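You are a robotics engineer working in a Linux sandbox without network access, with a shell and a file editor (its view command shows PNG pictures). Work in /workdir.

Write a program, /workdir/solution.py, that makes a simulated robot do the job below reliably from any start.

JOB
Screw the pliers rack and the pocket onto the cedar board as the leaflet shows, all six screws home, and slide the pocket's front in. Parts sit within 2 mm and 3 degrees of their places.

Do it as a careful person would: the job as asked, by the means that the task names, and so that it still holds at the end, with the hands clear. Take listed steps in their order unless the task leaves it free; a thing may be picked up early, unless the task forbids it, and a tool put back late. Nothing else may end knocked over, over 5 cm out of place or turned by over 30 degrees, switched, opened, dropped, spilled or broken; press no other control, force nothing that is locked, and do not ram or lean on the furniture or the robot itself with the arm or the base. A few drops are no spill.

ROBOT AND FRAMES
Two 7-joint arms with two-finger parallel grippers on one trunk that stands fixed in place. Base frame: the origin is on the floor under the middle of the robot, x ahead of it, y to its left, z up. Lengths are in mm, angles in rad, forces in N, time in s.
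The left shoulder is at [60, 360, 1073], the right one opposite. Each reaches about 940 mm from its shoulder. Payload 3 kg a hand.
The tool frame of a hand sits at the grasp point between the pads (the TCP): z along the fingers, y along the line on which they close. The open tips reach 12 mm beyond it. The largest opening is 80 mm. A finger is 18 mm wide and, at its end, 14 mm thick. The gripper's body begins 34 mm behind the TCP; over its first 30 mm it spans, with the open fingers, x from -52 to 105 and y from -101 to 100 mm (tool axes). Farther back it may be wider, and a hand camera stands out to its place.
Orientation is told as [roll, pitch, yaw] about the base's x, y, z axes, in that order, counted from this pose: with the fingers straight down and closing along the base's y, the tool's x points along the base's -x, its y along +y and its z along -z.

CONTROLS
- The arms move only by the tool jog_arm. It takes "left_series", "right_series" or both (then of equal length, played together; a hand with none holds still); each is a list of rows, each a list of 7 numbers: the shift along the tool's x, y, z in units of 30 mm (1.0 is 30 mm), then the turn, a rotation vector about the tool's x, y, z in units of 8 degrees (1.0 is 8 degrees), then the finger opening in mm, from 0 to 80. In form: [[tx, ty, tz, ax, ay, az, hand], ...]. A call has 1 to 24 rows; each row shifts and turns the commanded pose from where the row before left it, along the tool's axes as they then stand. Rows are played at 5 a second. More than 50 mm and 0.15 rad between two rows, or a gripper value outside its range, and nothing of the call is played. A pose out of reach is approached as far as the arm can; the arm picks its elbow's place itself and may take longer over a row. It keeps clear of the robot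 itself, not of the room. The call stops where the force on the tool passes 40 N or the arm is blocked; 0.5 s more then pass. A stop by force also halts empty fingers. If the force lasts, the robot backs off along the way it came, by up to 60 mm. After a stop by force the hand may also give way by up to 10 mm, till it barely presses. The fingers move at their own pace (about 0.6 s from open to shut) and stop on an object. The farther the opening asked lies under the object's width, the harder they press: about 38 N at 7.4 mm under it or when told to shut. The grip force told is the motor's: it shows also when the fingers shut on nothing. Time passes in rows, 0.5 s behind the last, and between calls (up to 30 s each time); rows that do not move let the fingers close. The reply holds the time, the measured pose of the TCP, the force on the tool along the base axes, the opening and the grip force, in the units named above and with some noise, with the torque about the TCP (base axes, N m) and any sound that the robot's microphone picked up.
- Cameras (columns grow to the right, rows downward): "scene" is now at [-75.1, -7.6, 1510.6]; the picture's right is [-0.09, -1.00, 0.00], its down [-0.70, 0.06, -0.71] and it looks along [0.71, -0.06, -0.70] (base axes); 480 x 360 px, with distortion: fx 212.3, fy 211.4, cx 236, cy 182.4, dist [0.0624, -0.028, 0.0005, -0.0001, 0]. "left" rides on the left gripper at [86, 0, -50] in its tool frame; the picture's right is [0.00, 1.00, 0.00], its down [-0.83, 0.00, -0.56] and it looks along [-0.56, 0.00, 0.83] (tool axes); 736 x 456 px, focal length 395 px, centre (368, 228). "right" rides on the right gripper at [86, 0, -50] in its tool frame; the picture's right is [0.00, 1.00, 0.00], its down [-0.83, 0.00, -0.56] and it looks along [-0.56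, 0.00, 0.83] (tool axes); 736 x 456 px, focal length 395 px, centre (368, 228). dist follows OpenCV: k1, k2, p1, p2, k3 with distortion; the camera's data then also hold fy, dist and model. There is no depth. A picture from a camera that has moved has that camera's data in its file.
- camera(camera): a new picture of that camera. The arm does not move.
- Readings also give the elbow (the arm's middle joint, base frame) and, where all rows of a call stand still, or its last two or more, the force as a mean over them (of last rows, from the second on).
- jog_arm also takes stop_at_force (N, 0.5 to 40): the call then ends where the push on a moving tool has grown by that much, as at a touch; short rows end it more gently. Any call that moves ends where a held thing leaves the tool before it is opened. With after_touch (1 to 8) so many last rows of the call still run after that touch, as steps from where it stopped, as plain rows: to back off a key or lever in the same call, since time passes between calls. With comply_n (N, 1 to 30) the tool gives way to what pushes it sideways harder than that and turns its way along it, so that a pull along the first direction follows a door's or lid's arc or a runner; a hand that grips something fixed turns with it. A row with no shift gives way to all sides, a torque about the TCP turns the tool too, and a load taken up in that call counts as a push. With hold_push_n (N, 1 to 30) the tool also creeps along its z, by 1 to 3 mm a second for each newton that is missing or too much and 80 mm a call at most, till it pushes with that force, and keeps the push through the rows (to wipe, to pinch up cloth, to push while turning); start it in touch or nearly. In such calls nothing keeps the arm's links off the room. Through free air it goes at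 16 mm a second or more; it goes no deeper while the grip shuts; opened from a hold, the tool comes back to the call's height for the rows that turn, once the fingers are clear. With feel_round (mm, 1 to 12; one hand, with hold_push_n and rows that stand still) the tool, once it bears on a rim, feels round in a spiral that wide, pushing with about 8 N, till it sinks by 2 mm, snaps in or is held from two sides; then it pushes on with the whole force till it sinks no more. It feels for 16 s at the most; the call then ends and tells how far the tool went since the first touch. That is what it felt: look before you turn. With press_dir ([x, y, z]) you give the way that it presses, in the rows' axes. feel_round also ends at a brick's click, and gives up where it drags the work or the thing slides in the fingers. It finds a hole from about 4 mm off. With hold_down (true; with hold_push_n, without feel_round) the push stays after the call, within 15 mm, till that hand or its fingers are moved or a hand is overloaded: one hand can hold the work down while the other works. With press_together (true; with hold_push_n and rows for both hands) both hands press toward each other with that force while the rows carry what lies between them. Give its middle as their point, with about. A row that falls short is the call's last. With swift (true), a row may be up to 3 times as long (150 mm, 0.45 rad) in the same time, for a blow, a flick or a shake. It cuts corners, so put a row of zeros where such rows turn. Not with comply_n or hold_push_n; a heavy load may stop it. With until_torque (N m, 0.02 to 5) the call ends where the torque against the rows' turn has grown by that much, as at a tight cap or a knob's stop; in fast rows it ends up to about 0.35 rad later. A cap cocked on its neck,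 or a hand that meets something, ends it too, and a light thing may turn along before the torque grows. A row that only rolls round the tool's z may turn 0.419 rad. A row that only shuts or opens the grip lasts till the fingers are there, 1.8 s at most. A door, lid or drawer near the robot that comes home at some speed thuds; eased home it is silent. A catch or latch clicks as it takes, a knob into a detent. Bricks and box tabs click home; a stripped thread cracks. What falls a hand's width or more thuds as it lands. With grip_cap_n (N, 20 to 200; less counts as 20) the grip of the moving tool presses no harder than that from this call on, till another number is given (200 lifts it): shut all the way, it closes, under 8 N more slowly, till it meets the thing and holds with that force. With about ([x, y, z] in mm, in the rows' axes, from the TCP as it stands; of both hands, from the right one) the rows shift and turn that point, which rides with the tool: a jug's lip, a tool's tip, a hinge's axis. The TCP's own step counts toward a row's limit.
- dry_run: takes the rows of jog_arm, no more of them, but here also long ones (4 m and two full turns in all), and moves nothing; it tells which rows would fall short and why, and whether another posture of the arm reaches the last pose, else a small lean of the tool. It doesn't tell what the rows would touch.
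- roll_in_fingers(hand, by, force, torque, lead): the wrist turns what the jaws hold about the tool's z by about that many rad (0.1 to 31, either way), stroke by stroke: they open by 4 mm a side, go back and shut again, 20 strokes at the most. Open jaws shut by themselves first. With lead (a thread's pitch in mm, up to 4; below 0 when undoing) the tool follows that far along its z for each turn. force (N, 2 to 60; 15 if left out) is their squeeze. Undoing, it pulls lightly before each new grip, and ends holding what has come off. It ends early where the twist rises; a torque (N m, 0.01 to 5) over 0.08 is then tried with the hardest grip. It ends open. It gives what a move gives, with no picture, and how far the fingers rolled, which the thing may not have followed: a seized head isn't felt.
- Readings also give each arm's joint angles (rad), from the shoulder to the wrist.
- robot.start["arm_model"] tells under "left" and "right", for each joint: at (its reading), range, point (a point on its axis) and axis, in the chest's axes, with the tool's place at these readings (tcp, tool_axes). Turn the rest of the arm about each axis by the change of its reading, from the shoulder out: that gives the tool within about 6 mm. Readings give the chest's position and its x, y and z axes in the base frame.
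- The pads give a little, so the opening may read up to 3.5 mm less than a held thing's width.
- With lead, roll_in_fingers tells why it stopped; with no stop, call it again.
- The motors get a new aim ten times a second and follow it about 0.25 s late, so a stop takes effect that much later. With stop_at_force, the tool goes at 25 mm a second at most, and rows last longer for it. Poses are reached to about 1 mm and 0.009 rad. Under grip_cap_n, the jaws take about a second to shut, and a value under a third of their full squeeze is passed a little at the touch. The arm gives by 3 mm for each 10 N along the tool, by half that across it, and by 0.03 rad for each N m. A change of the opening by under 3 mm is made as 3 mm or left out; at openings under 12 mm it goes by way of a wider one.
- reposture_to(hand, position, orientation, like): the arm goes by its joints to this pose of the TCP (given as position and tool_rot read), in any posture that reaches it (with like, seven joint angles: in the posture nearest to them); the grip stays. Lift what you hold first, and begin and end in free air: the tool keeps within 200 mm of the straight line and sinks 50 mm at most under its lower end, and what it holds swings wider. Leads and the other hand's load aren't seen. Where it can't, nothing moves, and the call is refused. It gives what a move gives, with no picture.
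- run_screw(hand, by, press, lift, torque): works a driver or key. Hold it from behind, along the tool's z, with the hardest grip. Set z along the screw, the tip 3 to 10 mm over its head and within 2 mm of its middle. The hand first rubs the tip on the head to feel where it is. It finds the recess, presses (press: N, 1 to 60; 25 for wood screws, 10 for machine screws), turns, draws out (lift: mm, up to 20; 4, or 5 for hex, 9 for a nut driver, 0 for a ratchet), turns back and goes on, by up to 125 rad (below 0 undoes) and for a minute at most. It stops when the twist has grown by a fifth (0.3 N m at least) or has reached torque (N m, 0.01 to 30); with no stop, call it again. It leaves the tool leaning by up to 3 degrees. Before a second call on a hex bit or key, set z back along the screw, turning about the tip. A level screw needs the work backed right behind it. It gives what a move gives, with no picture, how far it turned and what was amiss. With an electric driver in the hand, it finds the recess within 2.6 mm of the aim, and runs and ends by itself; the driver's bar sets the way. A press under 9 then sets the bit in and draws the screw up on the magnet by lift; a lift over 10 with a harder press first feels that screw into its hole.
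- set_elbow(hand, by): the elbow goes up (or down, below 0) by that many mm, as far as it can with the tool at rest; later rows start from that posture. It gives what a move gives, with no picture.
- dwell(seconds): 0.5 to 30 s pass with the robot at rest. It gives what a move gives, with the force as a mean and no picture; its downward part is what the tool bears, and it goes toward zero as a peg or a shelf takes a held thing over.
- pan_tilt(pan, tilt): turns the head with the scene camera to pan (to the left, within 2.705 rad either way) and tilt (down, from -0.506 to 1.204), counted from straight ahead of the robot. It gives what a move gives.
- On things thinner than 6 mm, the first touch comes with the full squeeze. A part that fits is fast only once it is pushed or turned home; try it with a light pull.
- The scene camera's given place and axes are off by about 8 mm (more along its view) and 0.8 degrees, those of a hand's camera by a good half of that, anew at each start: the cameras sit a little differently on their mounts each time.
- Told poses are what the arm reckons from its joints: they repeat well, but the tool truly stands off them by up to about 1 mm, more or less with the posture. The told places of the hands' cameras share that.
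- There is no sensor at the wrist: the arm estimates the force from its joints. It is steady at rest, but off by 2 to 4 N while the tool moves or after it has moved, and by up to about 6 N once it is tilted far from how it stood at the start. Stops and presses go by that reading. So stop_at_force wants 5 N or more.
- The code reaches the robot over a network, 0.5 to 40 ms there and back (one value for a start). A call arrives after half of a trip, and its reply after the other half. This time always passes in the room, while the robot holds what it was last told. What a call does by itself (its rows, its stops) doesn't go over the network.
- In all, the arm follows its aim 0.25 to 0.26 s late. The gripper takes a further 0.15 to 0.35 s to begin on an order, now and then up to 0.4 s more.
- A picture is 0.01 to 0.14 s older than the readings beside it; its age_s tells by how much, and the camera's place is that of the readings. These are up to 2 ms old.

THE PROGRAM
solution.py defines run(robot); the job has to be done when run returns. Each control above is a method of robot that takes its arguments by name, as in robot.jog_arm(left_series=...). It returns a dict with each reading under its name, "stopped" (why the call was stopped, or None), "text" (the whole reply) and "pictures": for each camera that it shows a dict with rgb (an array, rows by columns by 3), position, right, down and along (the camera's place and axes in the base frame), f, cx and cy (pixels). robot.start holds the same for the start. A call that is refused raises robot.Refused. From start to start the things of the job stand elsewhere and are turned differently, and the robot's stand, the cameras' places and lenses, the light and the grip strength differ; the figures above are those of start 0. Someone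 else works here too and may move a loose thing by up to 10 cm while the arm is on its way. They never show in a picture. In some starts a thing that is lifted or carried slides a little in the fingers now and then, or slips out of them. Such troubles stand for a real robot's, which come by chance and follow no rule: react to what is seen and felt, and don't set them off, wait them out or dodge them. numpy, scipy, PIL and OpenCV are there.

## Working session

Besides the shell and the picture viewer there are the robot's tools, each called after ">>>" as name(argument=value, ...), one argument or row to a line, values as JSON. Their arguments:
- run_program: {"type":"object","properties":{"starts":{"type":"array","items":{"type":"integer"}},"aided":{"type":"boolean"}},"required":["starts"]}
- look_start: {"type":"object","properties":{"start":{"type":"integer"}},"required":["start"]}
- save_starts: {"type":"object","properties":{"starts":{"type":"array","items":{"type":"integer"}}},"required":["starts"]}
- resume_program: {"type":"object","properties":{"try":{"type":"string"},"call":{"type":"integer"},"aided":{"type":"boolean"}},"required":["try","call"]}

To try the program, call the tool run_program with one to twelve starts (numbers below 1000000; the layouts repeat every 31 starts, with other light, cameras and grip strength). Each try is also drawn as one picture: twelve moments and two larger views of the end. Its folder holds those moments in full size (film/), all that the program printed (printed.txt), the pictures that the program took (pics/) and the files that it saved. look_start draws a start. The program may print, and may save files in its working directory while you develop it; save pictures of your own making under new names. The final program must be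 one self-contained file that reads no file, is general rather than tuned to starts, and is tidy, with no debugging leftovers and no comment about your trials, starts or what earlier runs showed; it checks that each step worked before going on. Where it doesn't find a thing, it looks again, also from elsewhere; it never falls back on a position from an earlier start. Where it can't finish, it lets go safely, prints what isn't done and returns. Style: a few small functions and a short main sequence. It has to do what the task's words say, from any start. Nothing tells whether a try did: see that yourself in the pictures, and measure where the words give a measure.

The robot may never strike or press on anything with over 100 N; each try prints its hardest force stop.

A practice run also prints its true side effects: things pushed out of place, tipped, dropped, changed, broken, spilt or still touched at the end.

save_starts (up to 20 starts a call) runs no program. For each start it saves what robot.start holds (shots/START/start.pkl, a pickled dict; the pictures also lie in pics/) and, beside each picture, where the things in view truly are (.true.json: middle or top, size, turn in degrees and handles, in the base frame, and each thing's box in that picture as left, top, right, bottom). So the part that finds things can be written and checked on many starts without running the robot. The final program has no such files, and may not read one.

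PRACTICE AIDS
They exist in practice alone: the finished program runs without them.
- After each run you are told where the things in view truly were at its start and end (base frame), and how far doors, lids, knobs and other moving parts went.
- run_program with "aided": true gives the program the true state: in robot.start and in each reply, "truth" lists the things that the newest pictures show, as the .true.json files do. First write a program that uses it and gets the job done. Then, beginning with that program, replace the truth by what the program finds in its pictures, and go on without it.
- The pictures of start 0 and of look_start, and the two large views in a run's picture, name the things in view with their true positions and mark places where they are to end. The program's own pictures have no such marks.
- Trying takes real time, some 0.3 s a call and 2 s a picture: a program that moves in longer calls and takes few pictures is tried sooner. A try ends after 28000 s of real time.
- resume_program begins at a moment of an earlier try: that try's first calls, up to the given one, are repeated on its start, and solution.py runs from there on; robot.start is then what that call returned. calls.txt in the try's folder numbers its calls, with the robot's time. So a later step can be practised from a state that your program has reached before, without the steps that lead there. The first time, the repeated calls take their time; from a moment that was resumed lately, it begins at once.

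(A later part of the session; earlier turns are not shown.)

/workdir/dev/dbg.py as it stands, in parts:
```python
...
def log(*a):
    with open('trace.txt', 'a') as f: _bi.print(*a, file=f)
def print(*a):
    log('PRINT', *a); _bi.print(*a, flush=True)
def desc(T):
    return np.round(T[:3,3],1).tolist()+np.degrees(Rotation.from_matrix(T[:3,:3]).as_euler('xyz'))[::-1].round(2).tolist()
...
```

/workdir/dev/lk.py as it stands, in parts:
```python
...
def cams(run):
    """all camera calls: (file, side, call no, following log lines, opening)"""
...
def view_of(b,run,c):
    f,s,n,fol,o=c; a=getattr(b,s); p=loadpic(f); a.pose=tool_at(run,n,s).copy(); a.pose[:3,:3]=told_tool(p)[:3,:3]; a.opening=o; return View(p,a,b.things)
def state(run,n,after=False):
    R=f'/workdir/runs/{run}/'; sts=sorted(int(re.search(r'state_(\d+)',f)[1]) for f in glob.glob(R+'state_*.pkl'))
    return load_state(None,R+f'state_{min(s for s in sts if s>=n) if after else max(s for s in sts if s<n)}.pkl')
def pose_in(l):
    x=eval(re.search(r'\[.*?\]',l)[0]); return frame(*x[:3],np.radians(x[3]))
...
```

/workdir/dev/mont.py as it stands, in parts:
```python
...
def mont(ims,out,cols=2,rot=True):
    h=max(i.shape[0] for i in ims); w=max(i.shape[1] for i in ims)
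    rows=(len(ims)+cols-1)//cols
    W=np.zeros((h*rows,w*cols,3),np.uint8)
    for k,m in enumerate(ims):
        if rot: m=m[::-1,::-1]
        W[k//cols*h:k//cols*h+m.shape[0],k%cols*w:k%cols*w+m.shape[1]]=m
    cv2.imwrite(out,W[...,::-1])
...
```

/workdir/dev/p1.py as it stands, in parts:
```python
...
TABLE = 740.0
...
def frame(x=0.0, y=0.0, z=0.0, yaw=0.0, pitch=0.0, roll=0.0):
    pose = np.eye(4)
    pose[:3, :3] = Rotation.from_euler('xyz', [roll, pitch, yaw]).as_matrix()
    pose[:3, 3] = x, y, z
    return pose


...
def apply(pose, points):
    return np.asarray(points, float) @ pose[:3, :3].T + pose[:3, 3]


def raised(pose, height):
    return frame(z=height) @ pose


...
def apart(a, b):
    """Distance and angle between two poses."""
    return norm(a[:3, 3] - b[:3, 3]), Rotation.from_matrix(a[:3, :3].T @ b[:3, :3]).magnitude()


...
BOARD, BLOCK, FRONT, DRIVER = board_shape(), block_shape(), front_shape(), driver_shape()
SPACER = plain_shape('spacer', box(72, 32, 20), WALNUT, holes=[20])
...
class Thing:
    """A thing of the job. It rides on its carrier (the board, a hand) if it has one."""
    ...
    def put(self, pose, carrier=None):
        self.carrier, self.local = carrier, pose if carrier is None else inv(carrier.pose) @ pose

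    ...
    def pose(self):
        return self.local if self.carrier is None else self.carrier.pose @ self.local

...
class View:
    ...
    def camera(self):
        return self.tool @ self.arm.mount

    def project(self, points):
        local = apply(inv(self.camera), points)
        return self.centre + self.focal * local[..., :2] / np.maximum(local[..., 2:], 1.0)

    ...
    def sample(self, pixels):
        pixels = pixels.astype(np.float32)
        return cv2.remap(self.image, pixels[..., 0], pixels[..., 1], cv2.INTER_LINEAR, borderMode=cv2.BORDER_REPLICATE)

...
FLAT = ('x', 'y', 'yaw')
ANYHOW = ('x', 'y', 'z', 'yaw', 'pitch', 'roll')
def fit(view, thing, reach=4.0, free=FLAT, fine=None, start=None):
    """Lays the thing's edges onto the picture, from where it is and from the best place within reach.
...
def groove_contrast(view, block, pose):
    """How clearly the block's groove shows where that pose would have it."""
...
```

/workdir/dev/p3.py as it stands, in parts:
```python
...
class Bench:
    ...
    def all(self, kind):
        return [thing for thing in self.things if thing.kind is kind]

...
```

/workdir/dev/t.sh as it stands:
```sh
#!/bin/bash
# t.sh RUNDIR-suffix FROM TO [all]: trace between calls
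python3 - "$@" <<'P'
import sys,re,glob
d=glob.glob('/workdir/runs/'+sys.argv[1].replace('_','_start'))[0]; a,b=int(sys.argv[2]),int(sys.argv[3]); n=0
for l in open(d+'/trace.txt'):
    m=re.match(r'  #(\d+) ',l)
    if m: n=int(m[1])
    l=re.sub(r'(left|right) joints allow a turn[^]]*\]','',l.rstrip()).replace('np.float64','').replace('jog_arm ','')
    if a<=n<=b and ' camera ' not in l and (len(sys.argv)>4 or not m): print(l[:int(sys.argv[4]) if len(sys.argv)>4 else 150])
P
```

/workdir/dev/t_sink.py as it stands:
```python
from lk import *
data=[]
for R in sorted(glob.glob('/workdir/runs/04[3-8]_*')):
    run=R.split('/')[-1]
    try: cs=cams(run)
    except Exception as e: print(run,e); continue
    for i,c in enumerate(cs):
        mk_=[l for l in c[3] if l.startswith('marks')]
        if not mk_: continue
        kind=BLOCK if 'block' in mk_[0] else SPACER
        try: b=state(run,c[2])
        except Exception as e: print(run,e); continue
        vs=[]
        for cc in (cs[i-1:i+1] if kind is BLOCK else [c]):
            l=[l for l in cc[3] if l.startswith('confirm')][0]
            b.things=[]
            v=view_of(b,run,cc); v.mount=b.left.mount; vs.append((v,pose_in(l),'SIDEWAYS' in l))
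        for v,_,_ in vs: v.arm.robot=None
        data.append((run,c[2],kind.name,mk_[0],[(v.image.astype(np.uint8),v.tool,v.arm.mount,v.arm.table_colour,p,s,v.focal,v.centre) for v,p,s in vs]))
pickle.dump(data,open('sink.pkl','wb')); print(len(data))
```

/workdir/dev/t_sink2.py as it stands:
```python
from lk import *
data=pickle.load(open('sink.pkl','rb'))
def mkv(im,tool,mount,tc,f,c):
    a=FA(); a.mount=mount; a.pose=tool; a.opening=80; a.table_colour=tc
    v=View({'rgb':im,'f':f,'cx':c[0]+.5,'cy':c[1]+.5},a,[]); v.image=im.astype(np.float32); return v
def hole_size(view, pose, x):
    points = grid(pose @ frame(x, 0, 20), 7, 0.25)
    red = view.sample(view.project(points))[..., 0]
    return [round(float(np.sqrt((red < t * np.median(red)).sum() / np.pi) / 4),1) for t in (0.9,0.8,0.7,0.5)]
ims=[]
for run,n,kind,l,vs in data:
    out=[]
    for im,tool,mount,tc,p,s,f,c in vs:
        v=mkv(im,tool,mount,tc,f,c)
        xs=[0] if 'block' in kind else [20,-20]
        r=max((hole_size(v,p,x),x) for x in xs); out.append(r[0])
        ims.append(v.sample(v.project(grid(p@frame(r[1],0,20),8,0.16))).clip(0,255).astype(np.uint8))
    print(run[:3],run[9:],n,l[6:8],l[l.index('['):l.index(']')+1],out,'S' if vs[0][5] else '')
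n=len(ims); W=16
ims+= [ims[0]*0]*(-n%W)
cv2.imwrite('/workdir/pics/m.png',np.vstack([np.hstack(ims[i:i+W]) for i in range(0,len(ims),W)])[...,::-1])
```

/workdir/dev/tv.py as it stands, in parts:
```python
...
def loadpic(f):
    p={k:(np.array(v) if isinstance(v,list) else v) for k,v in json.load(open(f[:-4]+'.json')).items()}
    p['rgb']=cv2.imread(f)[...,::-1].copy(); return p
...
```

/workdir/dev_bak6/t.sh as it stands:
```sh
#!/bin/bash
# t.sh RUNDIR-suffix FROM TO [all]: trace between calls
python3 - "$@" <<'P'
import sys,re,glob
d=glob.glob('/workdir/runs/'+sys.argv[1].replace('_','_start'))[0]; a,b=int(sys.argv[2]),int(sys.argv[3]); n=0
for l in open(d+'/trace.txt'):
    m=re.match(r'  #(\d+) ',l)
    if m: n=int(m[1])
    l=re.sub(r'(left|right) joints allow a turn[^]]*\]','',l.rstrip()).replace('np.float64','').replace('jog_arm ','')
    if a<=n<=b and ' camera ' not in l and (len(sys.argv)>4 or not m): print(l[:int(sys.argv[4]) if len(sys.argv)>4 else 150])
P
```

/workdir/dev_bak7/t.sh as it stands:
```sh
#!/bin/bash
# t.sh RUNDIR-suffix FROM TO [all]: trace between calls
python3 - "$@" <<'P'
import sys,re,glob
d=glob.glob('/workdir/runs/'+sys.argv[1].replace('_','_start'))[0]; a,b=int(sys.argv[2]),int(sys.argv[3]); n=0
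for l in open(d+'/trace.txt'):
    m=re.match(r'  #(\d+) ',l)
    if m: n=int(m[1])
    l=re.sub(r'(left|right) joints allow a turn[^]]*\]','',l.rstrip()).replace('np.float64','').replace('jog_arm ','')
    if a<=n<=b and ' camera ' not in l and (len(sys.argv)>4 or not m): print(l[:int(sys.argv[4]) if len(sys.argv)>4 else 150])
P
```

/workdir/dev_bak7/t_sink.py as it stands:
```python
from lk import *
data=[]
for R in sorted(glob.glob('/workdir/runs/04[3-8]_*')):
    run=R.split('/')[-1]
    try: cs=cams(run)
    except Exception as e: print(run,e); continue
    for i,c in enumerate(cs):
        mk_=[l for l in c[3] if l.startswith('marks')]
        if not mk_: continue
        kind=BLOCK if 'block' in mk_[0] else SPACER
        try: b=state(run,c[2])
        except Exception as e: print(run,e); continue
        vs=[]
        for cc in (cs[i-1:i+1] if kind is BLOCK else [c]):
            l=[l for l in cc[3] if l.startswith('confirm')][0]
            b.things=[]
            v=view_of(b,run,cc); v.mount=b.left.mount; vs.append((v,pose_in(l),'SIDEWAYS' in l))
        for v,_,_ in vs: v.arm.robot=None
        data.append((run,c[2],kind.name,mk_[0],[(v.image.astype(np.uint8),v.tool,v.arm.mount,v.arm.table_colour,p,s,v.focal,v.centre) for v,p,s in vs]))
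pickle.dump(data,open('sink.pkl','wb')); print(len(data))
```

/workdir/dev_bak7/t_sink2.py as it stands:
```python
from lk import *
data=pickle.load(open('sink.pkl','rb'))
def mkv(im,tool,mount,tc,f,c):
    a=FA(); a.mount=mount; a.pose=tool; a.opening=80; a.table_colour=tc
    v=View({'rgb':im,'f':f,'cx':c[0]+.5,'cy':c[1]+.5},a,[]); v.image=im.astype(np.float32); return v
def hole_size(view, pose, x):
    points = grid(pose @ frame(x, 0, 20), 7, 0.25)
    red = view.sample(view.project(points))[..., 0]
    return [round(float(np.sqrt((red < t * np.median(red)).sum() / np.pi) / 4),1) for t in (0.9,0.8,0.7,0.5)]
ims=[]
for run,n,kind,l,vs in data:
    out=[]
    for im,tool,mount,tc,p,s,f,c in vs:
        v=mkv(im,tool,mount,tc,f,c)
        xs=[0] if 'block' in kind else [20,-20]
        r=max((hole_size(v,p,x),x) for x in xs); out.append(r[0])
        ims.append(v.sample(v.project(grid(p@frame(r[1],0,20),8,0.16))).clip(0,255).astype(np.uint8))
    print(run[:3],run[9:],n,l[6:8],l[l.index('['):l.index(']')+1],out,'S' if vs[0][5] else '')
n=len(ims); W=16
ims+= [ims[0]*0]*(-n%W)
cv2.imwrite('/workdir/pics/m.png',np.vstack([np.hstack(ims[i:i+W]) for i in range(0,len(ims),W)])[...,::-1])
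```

```bash
cd /workdir/dev; python3 lk.py 049_179 221 252 326 345 358 388 >/dev/null; ../dev/t.sh 049_179 345 403 210 | grep -v "settle" | cut -c1-200 | head -60
```

```text
hold pliers bar [3.7, 0.0, 0.9, -0.03, 0.26, -0.18] 0.4 0.45
confirm board [679.5, 34.9, 740.2, -86.15] [1.89 0.   0.8  0.79]
  #346 {'left': 6} t=552.6 | [653.6, 109.0, 796.9] [-0.002, -0.002, -1.508] F[-0.3, -0.2, -0.9] T[0.04, -0.05, 0.12] o23.0 g43.8 J[0.1, 0.7, 0.3, 1.8, -0.3, 0.7, -0.9]  stops so far: 2, the hardest at
  #347 {'left': 5} t=554.1 | [654.6, 108.3, 797.5] [0.0, 0.007, -1.508] F[0.1, -0.6, -0.6] T[0.07, 0.04, 0.1] o23.0 g43.9 J[0.1, 0.7, 0.3, 1.8, -0.3, 0.7, -0.9]  stops so far: 2, the hardest at 40 N
  #348 {'left': 4} t=555.4 | [654.7, 108.8, 796.5] [-0.002, -0.002, -1.508] F[-0.1, -0.5, -0.9] T[0.07, 0.02, 0.05] o23.0 g43.8 J[0.1, 0.7, 0.3, 1.8, -0.3, 0.7, -0.9]  stops so far: 2, the hardest at 
  #349 {'left': 5} t=556.9 | [654.9, 108.6, 796.7] [-0.002, -0.002, -1.499] F[-0.2, 0.1, -0.2] T[-0.04, 0.14, 0.1] o23.0 g44.3 J[0.1, 0.7, 0.3, 1.8, -0.3, 0.7, -0.9]  stops so far: 2, the hardest at 4
  #350 {'left': 5} t=558.4 | [654.3, 108.9, 797.2] [-0.002, -0.002, -1.499] F[0.3, -0.5, 0.1] T[-0.01, 0.11, 0.24] o23.0 g43.8 J[0.1, 0.7, 0.3, 1.8, -0.3, 0.7, -0.9]  stops so far: 2, the hardest at 4
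  #351 {'left': 5} t=559.9 | [654.4, 107.7, 797.7] [0.0, 0.007, -1.508] F[-0.1, -0.6, -0.2] T[-0.05, -0.05, 0.16] o23.0 g44.0 J[0.1, 0.7, 0.3, 1.8, -0.3, 0.7, -0.9]  stops so far: 2, the hardest at 40
  #352 {'left': 4} t=561.2 | [654.7, 108.2, 797.4] [-0.002, -0.002, -1.508] F[0.0, 0.0, -0.1] T[0.03, -0.01, 0.11] o23.0 g44.0 J[0.1, 0.7, 0.3, 1.8, -0.3, 0.7, -0.9]  stops so far: 2, the hardest at 4
  #353 {'left': 4} t=562.5 | [655.2, 108.1, 796.9] [-0.002, -0.002, -1.499] F[0.2, -0.5, 0.6] T[0.13, 0.05, 0.04] o23.0 g44.1 J[0.1, 0.7, 0.3, 1.8, -0.3, 0.7, -0.9]  stops so far: 2, the hardest at 40
  #354 {'left': 4} t=563.8 | [654.0, 108.8, 791.7] [0.007, -0.004, -1.508] F[0.4, 0.1, 0.2] T[0.23, -0.08, 0.12] o23.0 g44.2 J[0.1, 0.7, 0.3, 1.8, -0.3, 0.6, -0.9]  stops so far: 2, the hardest at 40 
  #355 {'left': 3, 'hold_push_n': 7, 'press_dir': [0.0, -0.01, 1.0]} t=565.0 | [654.1, 108.6, 790.8] [0.005, -0.002, -1.508] F[-2.2, 1.4, 7.5] T[0.19, 0.03, 0.09] o23.0 g43.8 J[0.1, 0.7, 0.3, 1.8, -0.
proud -0.38 ((0.8725291538537949), (0.6283178127936253))
  #356 {'left': 3} t=567.1 | [654.1, 108.4, 790.7] [0.007, -0.002, -1.508] F[0.3, 0.1, 0.4] T[0.18, -0.09, 0.09] o33.0 g0.1 J[0.1, 0.7, 0.3, 1.8, -0.3, 0.6, -0.9]  stops so far: 2, the hardest at 40 N
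  #357 {'left': 5} t=568.6 | [654.4, 108.6, 837.1] [0.007, -0.002, -1.508] F[-0.4, -0.7, 0.7] T[0.04, -0.12, -0.04] o33.0 g0.1 J[0.1, 0.6, 0.3, 1.8, -0.3, 0.7, -0.9]  stops so far: 2, the hardest at 4
confirm board [678.1, 33.8, 740.7, -86.69] [1.9  0.01 0.66 0.69]
mounted pliers bar [4.8, -0.6, 1.6, 0.45, -0.22, -0.35] [5.11 2.06 1.  ]
  #359 {'left': 4} t=570.0 | [653.9, 112.2, 818.3] [0.0, 0.007, -1.506] F[-0.7, -0.5, -0.2] T[0.12, -0.15, 0.08] o33.0 g0.0 J[0.1, 0.7, 0.3, 1.8, -0.3, 0.7, -0.9]  stops so far: 2, the hardest at 40 N
  #360 {'left': 4} t=571.4 | [654.1, 111.9, 799.8] [0.007, 0.007, -1.508] F[0.2, -0.8, 0.8] T[0.19, 0.11, 0.17] o33.0 g0.0 J[0.1, 0.7, 0.3, 1.8, -0.3, 0.7, -0.9]  stops so far: 2, the hardest at 40 N
  #361 {'left': 5, 'stop_at_force': 15} t=572.9 | [654.0, 113.2, 793.2] [0.007, 0.007, -1.499] F[0.8, -0.8, 0.9] T[0.26, 0.05, 0.13] o33.0 g0.1 J[0.1, 0.7, 0.3, 1.8, -0.3, 0.6, -0.9]  stops so far: 2,
  #362 {'left': 4} t=574.6 | [654.0, 113.2, 793.1] [0.007, 0.007, -1.499] F[0.6, -0.7, 0.9] T[0.26, 0.03, 0.12] o23.0 g43.9 J[0.1, 0.7, 0.3, 1.8, -0.3, 0.6, -0.9]  stops so far: 2, the hardest at 40 N
grasp [-0.4, 0.7, -0.0, -0.0, 0.0, 0.0] [-1.4, 0.8, 0.3, -0.4, 0.1, 0.3] 0.52
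  #364 {'left': 4} t=575.9 | [654.0, 112.9, 801.4] [0.007, 0.007, -1.499] F[1.1, -0.5, -0.2] T[0.1, 0.07, -0.12] o23.0 g43.9 J[0.1, 0.7, 0.3, 1.8, -0.3, 0.7, -0.9]  stops so far: 2, the hardest at 40 
  #365 {'left': 3} t=577.0 | [654.2, 109.3, 796.9] [0.007, -0.002, -1.508] F[1.4, -1.2, 0.3] T[0.13, 0.27, 0.03] o23.0 g44.1 J[0.1, 0.7, 0.3, 1.8, -0.3, 0.6, -0.9]  stops so far: 2, the hardest at 40 
  #366 {'left': 5} t=578.5 | [654.3, 109.1, 797.8] [0.007, -0.002, -1.508] F[0.4, -1.1, 0.4] T[0.21, 0.01, 0.03] o23.0 g43.9 J[0.1, 0.7, 0.3, 1.8, -0.3, 0.6, -0.9]  stops so far: 2, the hardest at 40 
  #367 {'left': 4} t=579.9 | [654.5, 108.9, 793.1] [0.007, 0.005, -1.506] F[0.1, -0.1, 3.5] T[0.38, 0.01, 0.15] o23.0 g43.7 J[0.1, 0.7, 0.3, 1.8, -0.3, 0.6, -0.9]  stops so far: 2, the hardest at 40 N
  #368 {'left': 3, 'hold_push_n': 7, 'press_dir': [-0.0, -0.01, 1.0]} t=581.0 | [654.6, 108.9, 793.0] [0.007, 0.001, -1.506] F[-1.7, 0.9, 7.8] T[0.22, 0.0, 0.14] o23.0 g43.9 J[0.1, 0.7, 0.3, 1.8, -0.3
proud 1.53 ((0.2391852126413931), (1.6195708674673597))
  #369 {'left': 3} t=583.1 | [654.5, 108.8, 792.9] [0.007, 0.001, -1.506] F[0.3, -0.5, 0.9] T[0.19, -0.03, 0.14] o33.0 g0.0 J[0.1, 0.7, 0.3, 1.8, -0.3, 0.6, -0.9]  stops so far: 2, the hardest at 40 N
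  #370 {'left': 5} t=584.6 | [654.2, 108.0, 840.3] [0.007, 0.001, -1.506] F[0.2, -1.0, 0.1] T[0.33, -0.13, -0.15] o33.0 g0.1 J[0.1, 0.6, 0.3, 1.8, -0.3, 0.7, -0.9]  stops so far: 2, the hardest at 40 
confirm board [677.8, 34.3, 740.9, -86.44] [0.61 0.   0.67 0.63]
mounted pliers bar [-0.4, -1.1, 1.2, 0.04, -0.31, -0.36] [1.21 1.74 0.98]
  #372 {'left': 4} t=586.2 | [655.0, 108.5, 817.4] [-0.002, 0.002, -1.506] F[-0.3, -0.5, 0.2] T[-0.01, 0.01, 0.23] o33.0 g0.1 J[0.1, 0.7, 0.3, 1.8, -0.3, 0.7, -0.9]  stops so far: 2, the hardest at 40
  #373 {'left': 5} t=587.7 | [654.0, 107.3, 818.5] [-0.002, 0.002, -1.506] F[0.0, 0.3, 0.0] T[-0.03, 0.02, 0.05] o33.0 g0.0 J[0.1, 0.7, 0.3, 1.8, -0.3, 0.7, -0.9]  stops so far: 2, the hardest at 40 N
  #374 {'left': 4} t=589.0 | [653.9, 107.5, 798.5] [0.007, 0.007, -1.506] F[0.2, 0.5, -0.4] T[0.02, 0.09, 0.01] o33.0 g0.1 J[0.1, 0.7, 0.3, 1.8, -0.3, 0.7, -0.9]  stops so far: 2, the hardest at 40 N
  #375 {'left': 4, 'stop_at_force': 15} t=590.4 | [654.6, 107.6, 793.6] [0.007, 0.009, -1.506] F[0.4, 0.2, 0.2] T[0.15, 0.07, 0.09] o33.0 g0.1 J[0.1, 0.7, 0.3, 1.8, -0.3, 0.7, -0.9]  stops so far: 2, 
  #376 {'left': 4} t=592.0 | [654.6, 107.5, 793.6] [0.007, 0.009, -1.512] F[0.3, 0.0, -0.1] T[0.13, 0.07, 0.14] o23.0 g44.3 J[0.1, 0.7, 0.3, 1.8, -0.3, 0.7, -0.9]  stops so far: 2, the hardest at 40 N
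grasp [-0.2, -0.1, 0.0, 0.15, 0.0, 0.0] [-0.2, 0.4, -0.5, 0.37, 0.07, 0.24] 0.94
  #378 {'left': 4} t=593.4 | [654.8, 107.1, 801.2] [0.007, 0.009, -1.512] F[-0.1, 0.7, -0.6] T[-0.04, 0.07, -0.21] o23.0 g44.1 J[0.1, 0.7, 0.3, 1.8, -0.3, 0.7, -0.9]  stops so far: 2, the hardest at 4
  #379 {'left': 3} t=594.5 | [653.3, 109.1, 799.1] [0.007, 0.0, -1.511] F[0.4, 0.3, 0.0] T[-0.09, 0.14, -0.01] o23.0 g44.1 J[0.1, 0.7, 0.3, 1.8, -0.3, 0.6, -0.9]  stops so far: 2, the hardest at 40 N
  #380 {'left': 4} t=595.8 | [653.1, 107.5, 798.2] [0.007, 0.0, -1.511] F[0.4, 0.5, 0.3] T[-0.17, 0.07, -0.06] o23.0 g44.1 J[0.1, 0.7, 0.3, 1.8, -0.3, 0.6, -0.9]  stops so far: 2, the hardest at 40 N
  #381 {'left': 5} t=597.3 | [653.7, 108.2, 798.6] [-0.002, 0.0, -1.522] F[0.0, 0.7, 0.3] T[-0.09, -0.15, -0.04] o23.0 g43.8 J[0.1, 0.7, 0.3, 1.8, -0.3, 0.7, -0.9]  stops so far: 2, the hardest at 40 
  #382 {'left': 4} t=598.6 | [653.8, 108.2, 798.4] [0.007, 0.0, -1.513] F[-0.5, 0.4, -0.3] T[0.12, -0.13, 0.01] o23.0 g43.8 J[0.1, 0.7, 0.3, 1.8, -0.3, 0.6, -0.9]  stops so far: 2, the hardest at 40 N
  #383 {'left': 5} t=600.1 | [653.5, 108.2, 798.2] [0.007, 0.0, -1.513] F[-0.8, 0.4, -0.2] T[0.16, -0.19, 0.16] o23.0 g44.5 J[0.1, 0.7, 0.3, 1.8, -0.3, 0.6, -0.9]  stops so far: 2, the hardest at 40 N
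  #384 {'left': 4} t=601.5 | [653.4, 107.7, 794.7] [0.005, 0.005, -1.518] F[-1.5, 0.5, 4.4] T[0.29, -0.04, 0.22] o23.0 g44.0 J[0.1, 0.7, 0.3, 1.8, -0.3, 0.7, -0.9]  stops so far: 2, the hardest at 40 
  #385 {'left': 3, 'hold_push_n': 7, 'press_dir': [-0.0, -0.0, 1.0]} t=602.6 | [653.4, 107.7, 794.7] [0.005, 0.005, -1.52] F[-2.3, -0.4, 7.2] T[0.3, 0.01, 0.23] o23.0 g44.1 J[0.1, 0.7, 0.3, 1.8, -0.3,
proud 2.26 ((0.7447506632182339), (2.6237245617569442))
  #386 {'left': 3} t=604.3 | [653.3, 107.5, 794.8] [0.005, 0.003, -1.52] F[-1.0, 0.1, 0.9] T[0.16, -0.08, 0.15] o33.0 g0.1 J[0.1, 0.7, 0.3, 1.8, -0.3, 0.6, -0.9]  stops so far: 2, the hardest at 40 N
  #387 {'left': 5} t=605.8 | [653.8, 108.5, 841.9] [0.005, 0.003, -1.52] F[0.8, -0.6, 0.5] T[-0.05, 0.07, -0.02] o33.0 g0.0 J[0.1, 0.6, 0.3, 1.8, -0.3, 0.7, -0.9]  stops so far: 2, the hardest at 40 N
confirm board [677.5, 35.4, 742.1, -86.24] [1.72 0.   0.87 0.55]
mounted pliers bar [-0.6, -4.9, 0.4, -0.91, -0.11, -0.07] [6.39 0.56 0.98]
  #389 {'left': 4} t=607.2 | [657.4, 108.3, 819.0] [-0.003, 0.003, -1.52] F[-0.3, -0.7, 0.0] T[0.16, -0.14, 0.18] o33.0 g0.1 J[0.1, 0.7, 0.3, 1.8, -0.3, 0.7, -0.9]  stops so far: 2, the hardest at 40 
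  #390 {'left': 4} t=608.5 | [657.5, 108.7, 799.1] [-0.003, 0.003, -1.52] F[-0.1, -0.7, -1.1] T[0.08, 0.01, 0.08] o33.0 g0.0 J[0.1, 0.7, 0.3, 1.8, -0.3, 0.7, -0.9]  stops so far: 2, the hardest at 40 
  #391 {'left': 4, 'stop_at_force': 15} t=609.9 | [657.7, 108.7, 793.9] [0.005, 0.004, -1.52] F[0.6, -0.3, -0.9] T[0.0, 0.06, 0.21] o33.0 g0.0 J[0.1, 0.7, 0.3, 1.8, -0.3, 0.7, -0.9]  stops so far: 2, 
  #392 {'left': 4} t=611.4 | [657.7, 108.7, 793.9] [0.005, 0.004, -1.52] F[0.7, -0.2, -0.9] T[0.01, 0.06, 0.21] o23.0 g44.0 J[0.1, 0.7, 0.3, 1.8, -0.3, 0.7, -0.9]  stops so far: 2, the hardest at 40 N
grasp [-0.9, 0.1, 0.0, 0.16, 0.0, 0.0] [-1.0, 0.4, -0.4, 0.15, 0.05, 0.4] 0.68
  #394 {'left': 4} t=612.7 | [657.9, 108.8, 801.2] [0.005, 0.004, -1.52] F[1.2, -0.2, -1.2] T[0.0, 0.15, 0.01] o23.0 g44.2 J[0.1, 0.7, 0.3, 1.8, -0.3, 0.7, -0.9]  stops so far: 2, the hardest at 40 N
  #395 {'left': 3} t=613.8 | [652.5, 109.4, 800.1] [0.005, -0.002, -1.508] F[0.6, -1.3, -0.3] T[0.16, -0.01, 0.08] o23.0 g44.0 J[0.1, 0.7, 0.3, 1.8, -0.3, 0.6, -0.9]  stops so far: 2, the hardest at 4
  #396 {'left': 4} t=615.1 | [652.4, 109.9, 799.6] [0.005, -0.002, -1.508] F[0.2, -1.4, -0.1] T[0.22, -0.03, 0.09] o23.0 g44.3 J[0.1, 0.7, 0.3, 1.8, -0.3, 0.6, -0.9]  stops so far: 2, the hardest at 4
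  #397 {'left': 4} t=616.4 | [653.6, 110.1, 799.7] [0.005, -0.002, -1.508] F[0.7, -0.5, -0.1] T[0.09, 0.05, 0.04] o23.0 g43.9 J[0.1, 0.7, 0.3, 1.8, -0.3, 0.6, -0.9]  stops so far: 2, the hardest at 40
```

View /workdir/pics/m.png

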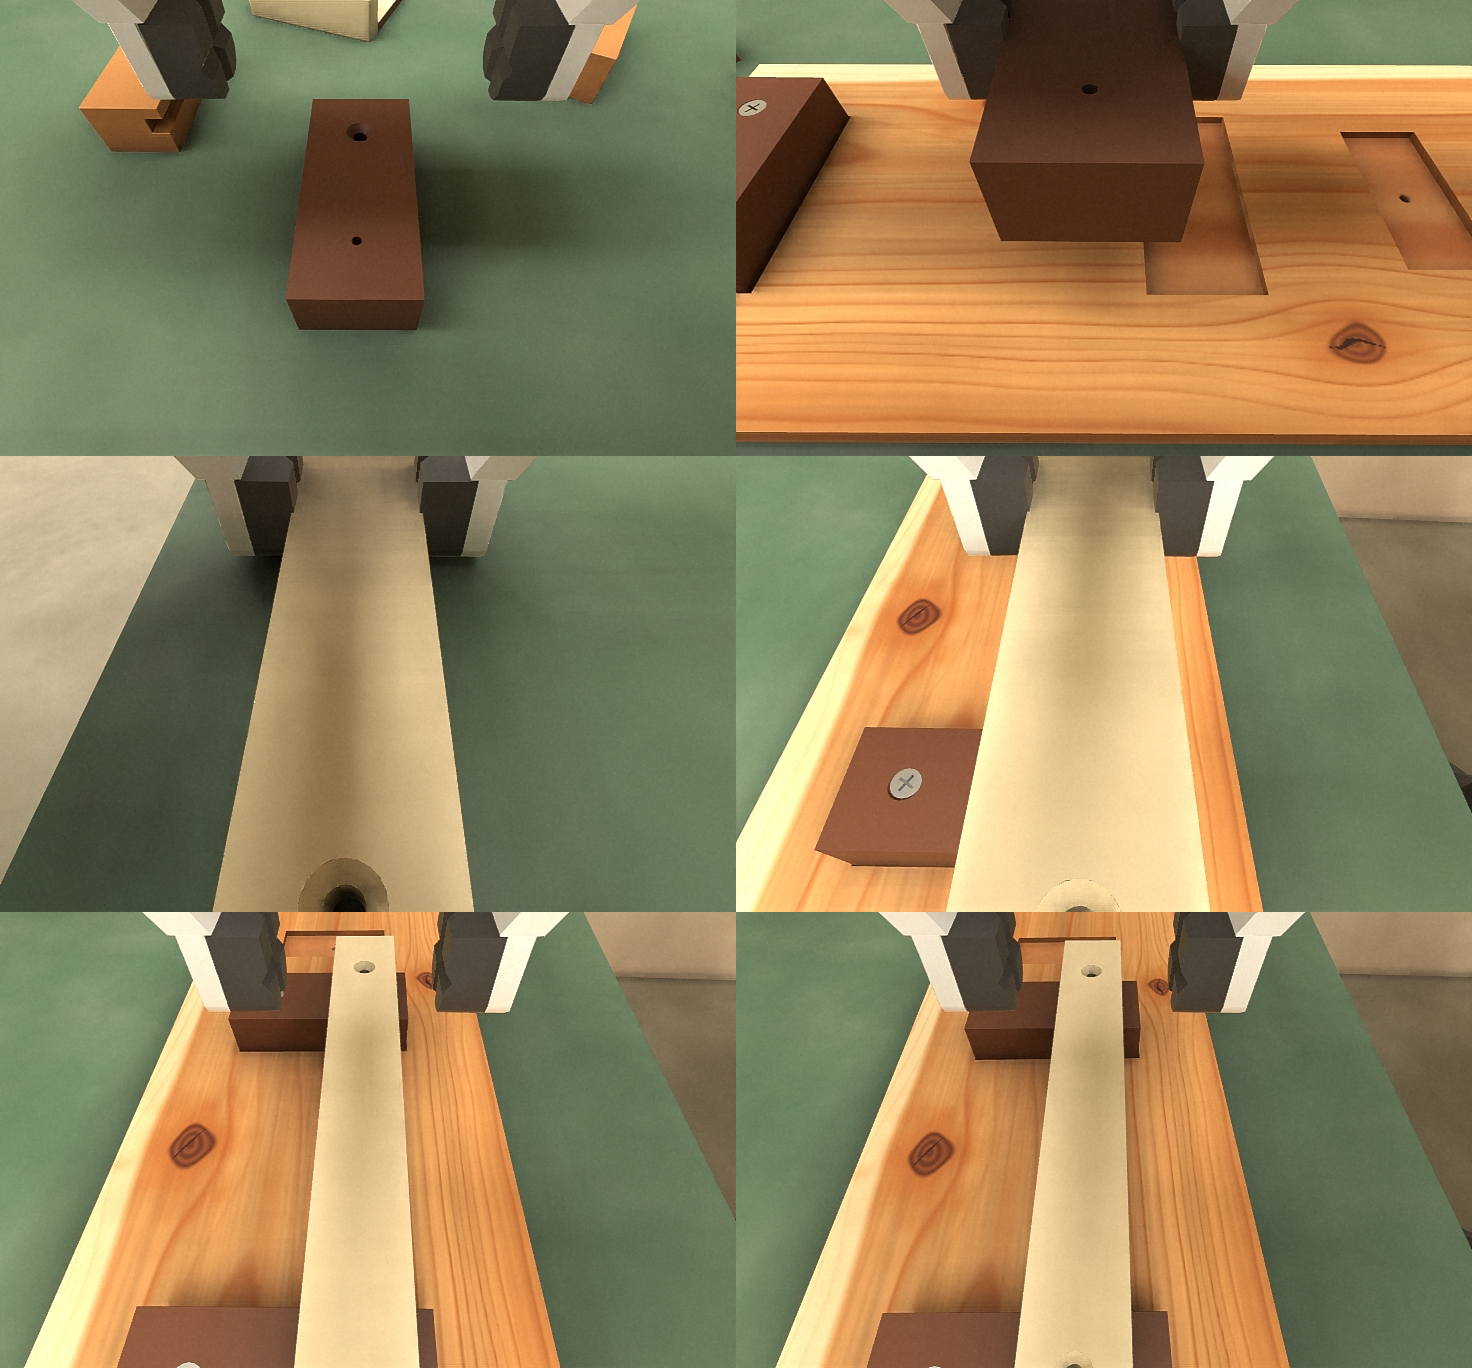

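```bash
cd /workdir/dev; grep -h '^calib' ../runs/049_*/trace.txt | cut -c1-140; cat > t_conf.py <<'E'
from lk import *
run='049_start179'
cs={c[2]:c for c in cams(run)}
for n in (221,233,244,271):
    b=state(run,n); c=cs[n]; l=[l for l in c[3] if l.startswith('confirm spacer')][0]
    p=pose_in(l); t=min(b.all(SPACER),key=lambda t:apart(t.pose,p)[0]); t.put(p); v=view_of(b,run,c)
    for fine in (FLAT,('z',*FLAT),ANYHOW):
        q,m=fit(v,t,6,fine=fine); print(n,len(fine),desc(inv(p)@q),round(m,2))
n=252; b=state(run,n); b2=state(run,n,True); c=cs[n]; v=view_of(b2,run,c); b2.board.put(b.board.pose)
p=raised(b.board.pose,TABLE-b.board.pose[2,3]); print(desc(b.board.pose))
for fine in (FLAT,('z',*FLAT),ANYHOW):
    q,m=fit(v,b2.board,6,fine=fine,start=p); print(n,len(fine),desc(inv(p)@q),round(m,2))
E
python3 t_conf.py
```

```text
calib right 20 [1.6, -0.79, 1.55, -0.55, 0.29, -0.04, -3.44, -1.54, -0.37, 0.49] [0.09 0.15 0.28]
calib left 19 [3.63, 3.12, 2.32, 0.18, 0.07, 0.23, 0.04, 0.52, -1.01, 1.06] [0.09 0.19 0.3 ]
calib right 19 [0.67, -1.58, 4.87, -0.19, -1.25, 3.03, 3.94, -12.26, 0.24, 0.34] [0.07 0.17 0.26]
calib left 20 [1.34, -7.23, 4.34, 1.34, 0.12, -0.07, 0.64, -0.39, 0.65, -1.15] [0.08 0.18 0.33]
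calib right 20 [3.02, -2.83, -2.87, -1.38, 0.43, 0.34, -7.23, -4.66, -1.16, 0.07] [0.08 0.17 0.23]
calib left 20 [2.91, -3.06, 4.16, 0.29, -0.47, 0.14, 0.37, 0.37, -0.83, -0.58] [0.09 0.23 0.38]
calib right 20 [0.59, -1.4, 6.43, -2.06, -0.15, -1.68, 0.86, -0.59, -0.57, -1.73] [0.05 0.11 0.15]
calib left 17 [2.72, 3.89, 0.2, 1.22, -0.78, 1.0, -0.92, 0.18, -0.97, 0.23] [0.07 0.16 0.26]
calib right 20 [-2.14, -0.58, -3.34, 0.79, -0.64, -1.97, 1.67, -1.85, -0.2, -1.34] [0.1  0.26 0.55]
calib left 19 [0.04, -2.01, -0.5, 0.31, -0.73, -0.69, 0.79, 0.85, 0.4, 0.99] [0.06 0.17 0.26]
calib right 20 [2.4, -1.67, 3.04, -3.18, -0.62, 1.02, 1.84, -8.65, -0.84, 3.31] [0.08 0.19 0.28]
calib left 17 [1.4, -1.56, 14.86, 0.57, -1.43, 1.0, -0.46, -0.04, -0.32, -1.39] [0.1  0.24 0.32]
calib right 20 [0.97, -4.11, -3.82, 0.45, -1.62, 0.47, 3.7, -6.2, -0.34, -0.63] [0.05 0.19 0.33]
calib left 18 [-3.45, 1.89, -5.3, -1.22, 0.09, 0.24, 0.98, 0.32, 0.1, 0.32] [0.08 0.15 0.2 ]
calib right 20 [1.94, 0.3, -1.52, -0.44, 1.27, -0.25, 0.31, -3.85, -0.71, -1.28] [0.05 0.14 0.25]
calib left 19 [0.56, -0.14, 2.85, 1.26, -1.12, 0.16, -0.55, 0.67, 0.21, -0.3] [0.12 0.22 0.27]
calib right 20 [0.42, 1.75, -12.0, -0.05, -1.74, 1.34, -2.32, 8.06, 0.19, 1.4] [0.05 0.16 0.2 ]
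calib left 20 [-3.1, 5.07, 12.39, -1.08, 1.24, -1.08, 0.38, 0.47, 1.2, 0.17] [0.11 0.24 0.37]
calib right 18 [3.16, 1.85, 2.2, -0.32, 1.62, -0.47, -8.22, 5.37, -1.38, 0.17] [0.06 0.17 0.22]
calib left 16 [5.03, 1.75, -0.81, 1.29, -0.26, 1.53, 0.71, 2.16, 1.14, -0.33] [0.07 0.19 0.26]
221 3 [0.0, 0.0, 0.0, -0.01, 0.0, 0.0] 0.48
221 4 [-0.5, 0.2, 1.5, -0.04, 0.0, 0.0] 0.97
221 6 [-0.4, 0.1, 1.4, -0.05, -0.21, -0.13] 0.97
233 3 [0.0, -0.0, 0.0, 0.0, 0.0, 0.0] 0.49
233 4 [-0.6, 0.1, 1.5, -0.01, 0.0, 0.0] 0.97
233 6 [-0.5, 0.1, 1.4, -0.02, -0.11, -0.06] 0.97
244 3 [-0.0, -0.0, 0.0, -0.04, 0.0, 0.0] 0.62
244 4 [-0.5, 0.1, 1.3, -0.08, 0.0, 0.0] 0.97
244 6 [-0.4, 0.0, 1.2, -0.08, -0.22, -0.05] 0.97
271 3 [0.0, 0.5, 0.0, 0.03, 0.0, 0.0] 0.51
271 4 [-0.7, 0.2, 1.6, -0.01, 0.0, 0.0] 0.98
271 6 [-0.6, 0.2, 1.6, -0.04, -0.06, -0.24] 0.98
[678.1, 34.9, 742.5, -86.26, 0.0, 0.0]
252 3 [0.7, 0.5, 0.0, 0.06, 0.0, 0.0] 0.54
252 4 [-1.9, 2.9, 0.2, 0.09, 0.0, 0.0] 0.55
252 6 [-2.0, 2.9, -0.0, 0.06, -0.02, 0.32] 0.55
```

```bash
cd /workdir; for d in runs/048_* runs/049_*; do grep -B3 -H 'not where it was seen\|not clear' $d/trace.txt | grep -v '^--\|  #\|STEP\|STATE' | grep -B1 PRINT | grep -v 'PRINT\|^--' | sed 's/runs\///; s/\/trace.txt-/ /' | cut -c1-120; done; grep -h '^marks \[' runs/049_*/trace.txt | tr -d '\n' | sed 's/marks//g'
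```

```text
048_start156 confirm spacer [642.0, 308.0, 740.0, -15.19] [9.1  0.04 0.19 0.18] 
048_start172 confirm pocket front [760.4, 367.4, 740.0, 61.79] [8.07 0.06 0.07 0.  ] 
048_start180 confirm grooved block [585.7, -222.6, 740.0, 71.76] [17.37  0.34  0.15  0.37] 
048_start180 confirm grooved block [778.9, 141.3, 740.0, 178.99] [1.33 0.02 0.38 0.61] SIDEWAYS
048_start180 confirm grooved block [778.4, 138.2, 740.0, -179.62] [1.91 0.   0.39 0.52] 
049_start165 confirm grooved block [834.1, 296.3, 740.0, -149.57] [10.87  0.17  0.08  0.  ] 
049_start165 confirm pocket front [668.9, 363.2, 740.0, -13.21] [0.36 0.   0.44 0.59] 
049_start170 confirm grooved block [728.6, 246.8, 740.0, 163.54] [3.34 0.   0.24 0.  ] 
049_start173 confirm pliers bar [641.8, -37.7, 740.0, 85.74] [10.42  0.02  0.43  0.  ] 
049_start179 confirm spacer [660.0, 380.2, 740.0, 0.42] [0.12 0.   0.48 0.32] 
049_start179 confirm spacer [660.1, 380.3, 740.0, 0.39] [0.21 0.   0.49 0.35] 
049_start179 confirm board [680.9, 36.9, 740.2, -86.16] [4.11 0.   0.55 0.56] 
049_start180 confirm pliers bar [610.6, -76.1, 740.0, -89.92] [7.37 0.01 0.2  0.  ] 
049_start180 marks [0.038 0.053]
049_start180 confirm pocket front [720.8, 399.9, 740.0, 90.37] [0.21 0.   0.67 0.18] 
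 [0.135 0.022] [0.024 0.118] [0.025 0.134] [0.023 0.135] [0.114 0.017] [0.109 0.022] [0.114 0.013] [0.025 0.13 ] [0.104 0.025] [0.026 0.105] [0.018 0.169] [0.137 0.021] [0.019 0.123] [0.173 0.012] [0.013 0.144] [0.123 0.02 ] [0.134 0.013] [0.119 0.019] [0.063 0.019] [0.166 0.019] [0.038 0.053] [0.032 0.095] [0.123 0.016]
```

```bash
cd /workdir/dev; python3 - <<'E'
from lk import *
ims=[]
for run in ('049_start180','049_start179'):
    cs=cams(run)
    for i,c in enumerate(cs):
        l=[l for l in c[3] if l.startswith('marks')]
        if l and max(eval(l[0][6:].replace(' ]',']').replace('  ',' ').replace(' ',',')))<0.1:
            print(run,c[2],cs[i-1][3],c[3][:3])
            for cc in cs[i-1:i+1]: ims.append(cv2.resize(loadpic(cc[0])['rgb'][114:342,184:552],(736,456),interpolation=cv2.INTER_CUBIC))
mont(ims,'/workdir/pics/m.png',cols=2)
E
```

```text
049_start180 358 ['confirm grooved block [681.9, 239.2, 740.0, -0.04] [2.02 0.01 0.91 0.77] '] ['confirm grooved block [681.8, 240.7, 740.0, -0.35] [1.53 0.01 0.76 0.88] ', 'holes grooved block [4.2 4.2]', 'marks [0.038 0.053]']
049_start180 369 ['confirm grooved block [681.6, 239.2, 740.0, -0.17] [0.57 0.01 0.91 0.83] '] ['confirm grooved block [681.7, 240.3, 740.0, -0.31] [1.08 0.   0.75 0.86] ', 'holes grooved block [4.2 4.2]', 'marks [0.032 0.095]']
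049_start179 479 ['confirm grooved block [749.2, 284.6, 740.0, 150.83] [1.96 0.01 0.97 0.88] '] ['confirm grooved block [750.1, 286.3, 740.0, 150.91] [1.92 0.   0.98 0.92] ', 'holes grooved block [4.2 4.2]', 'marks [0.063 0.019]']
```

View /workdir/pics/m.png

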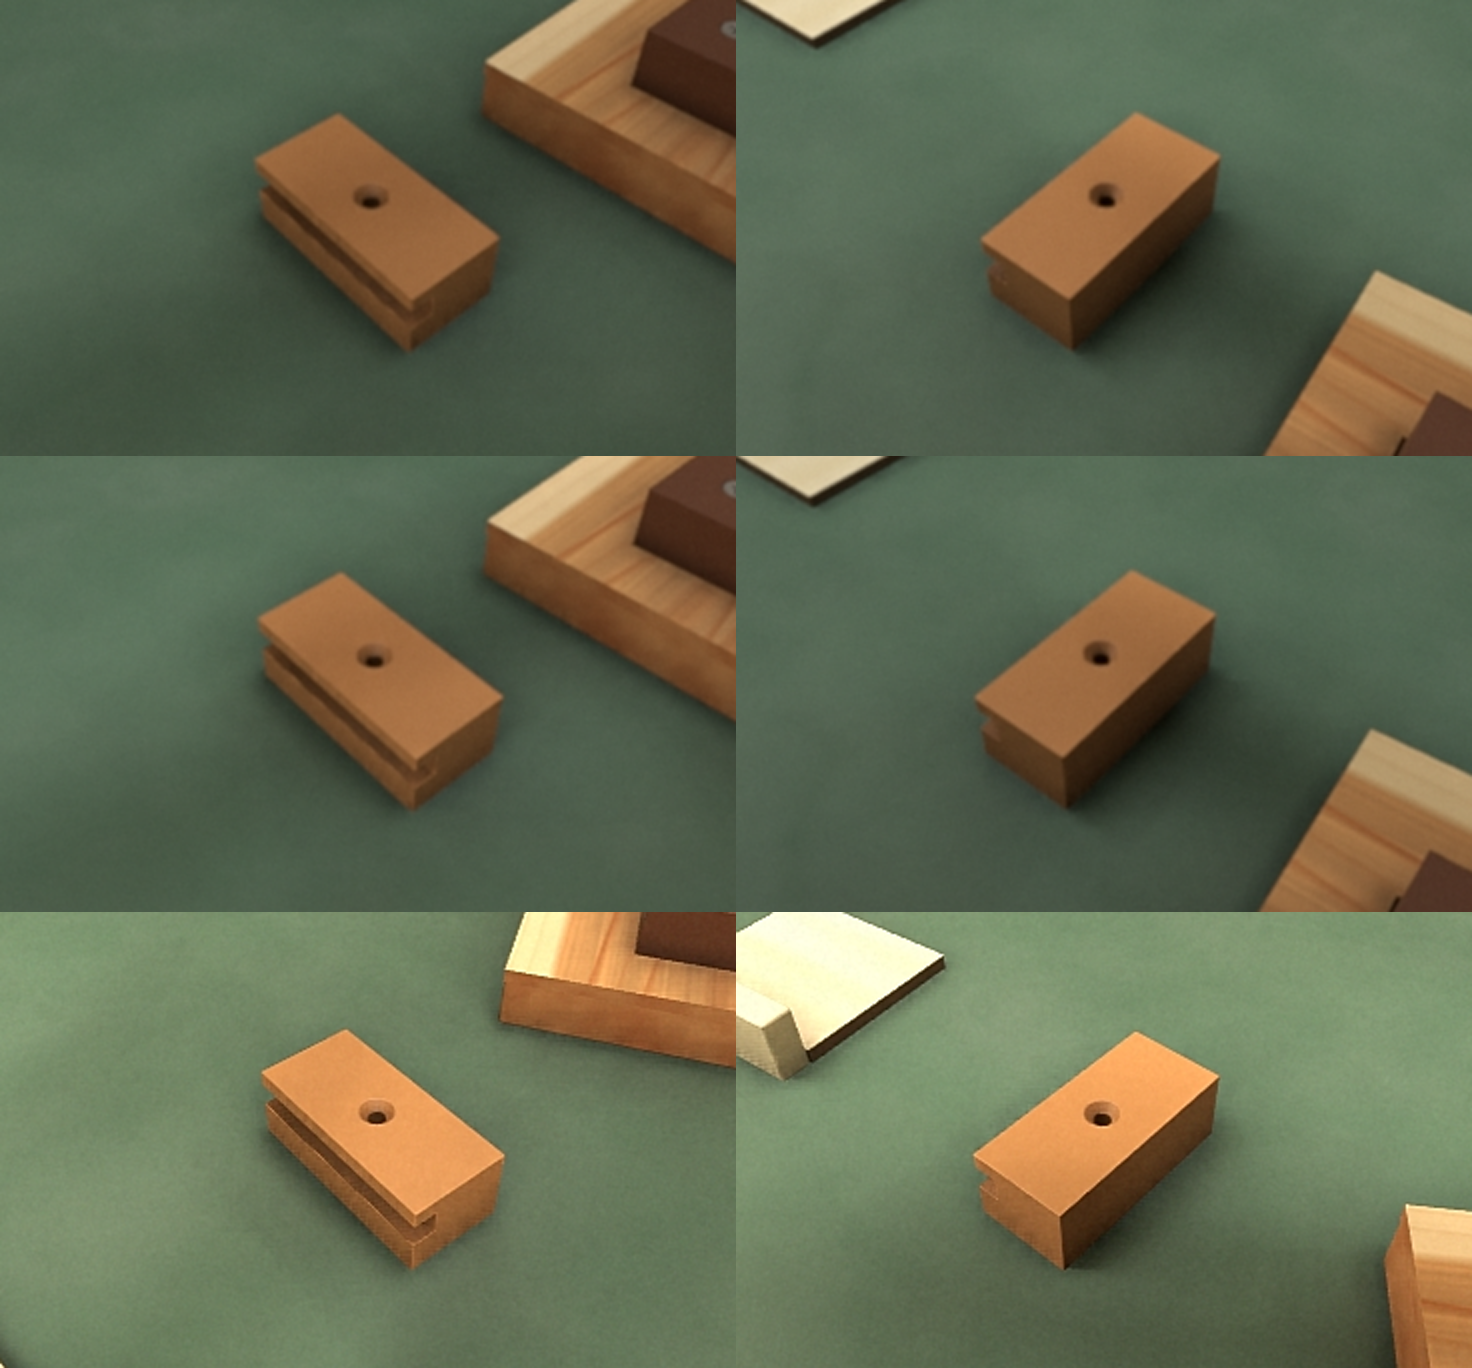

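```bash
cd /workdir/dev; sed -i "s/04\[3-8\]_\*/04[3-9]_*/; s/if l.startswith('marks')\]/if l.startswith('holes') or l.startswith('marks') and not l.startswith('marks [')]/" t_sink.py; python3 t_sink.py | tail -1; cat > t_sink3.py <<'E'
exec(open('t_sink2.py').read().split("ims=[]")[0])
def stripe(view, pose):
    if apply(inv(pose), view.camera[:3,3])[1] > -30: return 0
    points = apply(pose, [[(x, -13, z) for x in range(-22, 23, 2)] for z in np.arange(18.5,3,-0.5)])
    r = np.log(view.sample(view.project(points))[..., 0].mean(1)+10)
    return max(min(r[:i].max(), r[i:].max()) - r[i] for i in range(4,22))
def stripe2(view, pose):
    if apply(inv(pose), view.camera[:3,3])[1] > -30: return 0
    points = apply(pose, [[(x, -13, z) for x in range(-22, 23, 2)] for z in (18,13,7)])
    u,g,l = np.log(view.sample(view.project(points))[..., 0].mean(1)+10)
    return min(u,l)-g
A=[]
for run,n,kind,l,vs in data:
    if 'block' not in kind or vs[0][5]: continue
    r=[]
    for f_ in (lambda v,p:groove_contrast(v,Thing(BLOCK),p),stripe,stripe2):
        r+=sorted([max(f_(mkv(im,tool,mount,tc,f,c),p@frame(yaw=y)) for im,tool,mount,tc,p,s,f,c in vs) for y in (0,np.pi)])
    A.append(r)
    if r[1]<3*r[0] or r[5]<0.15: print(run,n,np.round(r,3))
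A=np.array(A); print(len(A)); print(np.percentile(A,[0,5,50,95,100],axis=0).round(3))
E
python3 t_sink3.py
```

```text
119
048_start171 322 [0.02  0.083 0.    0.125 0.    0.063]
048_start180 607 [0.014 0.099 0.    0.233 0.    0.   ]
048_start180 619 [0.013 0.104 0.    0.208 0.    0.   ]
048_start180 631 [0.013 0.11  0.    0.2   0.    0.   ]
52
[[0.008 0.083 0.    0.125 0.    0.   ]
 [0.012 0.103 0.    0.222 0.    0.035]
 [0.018 0.129 0.    0.361 0.    0.344]
 [0.029 0.184 0.    0.546 0.    0.523]
 [0.035 0.191 0.001 0.568 0.    0.539]]
```

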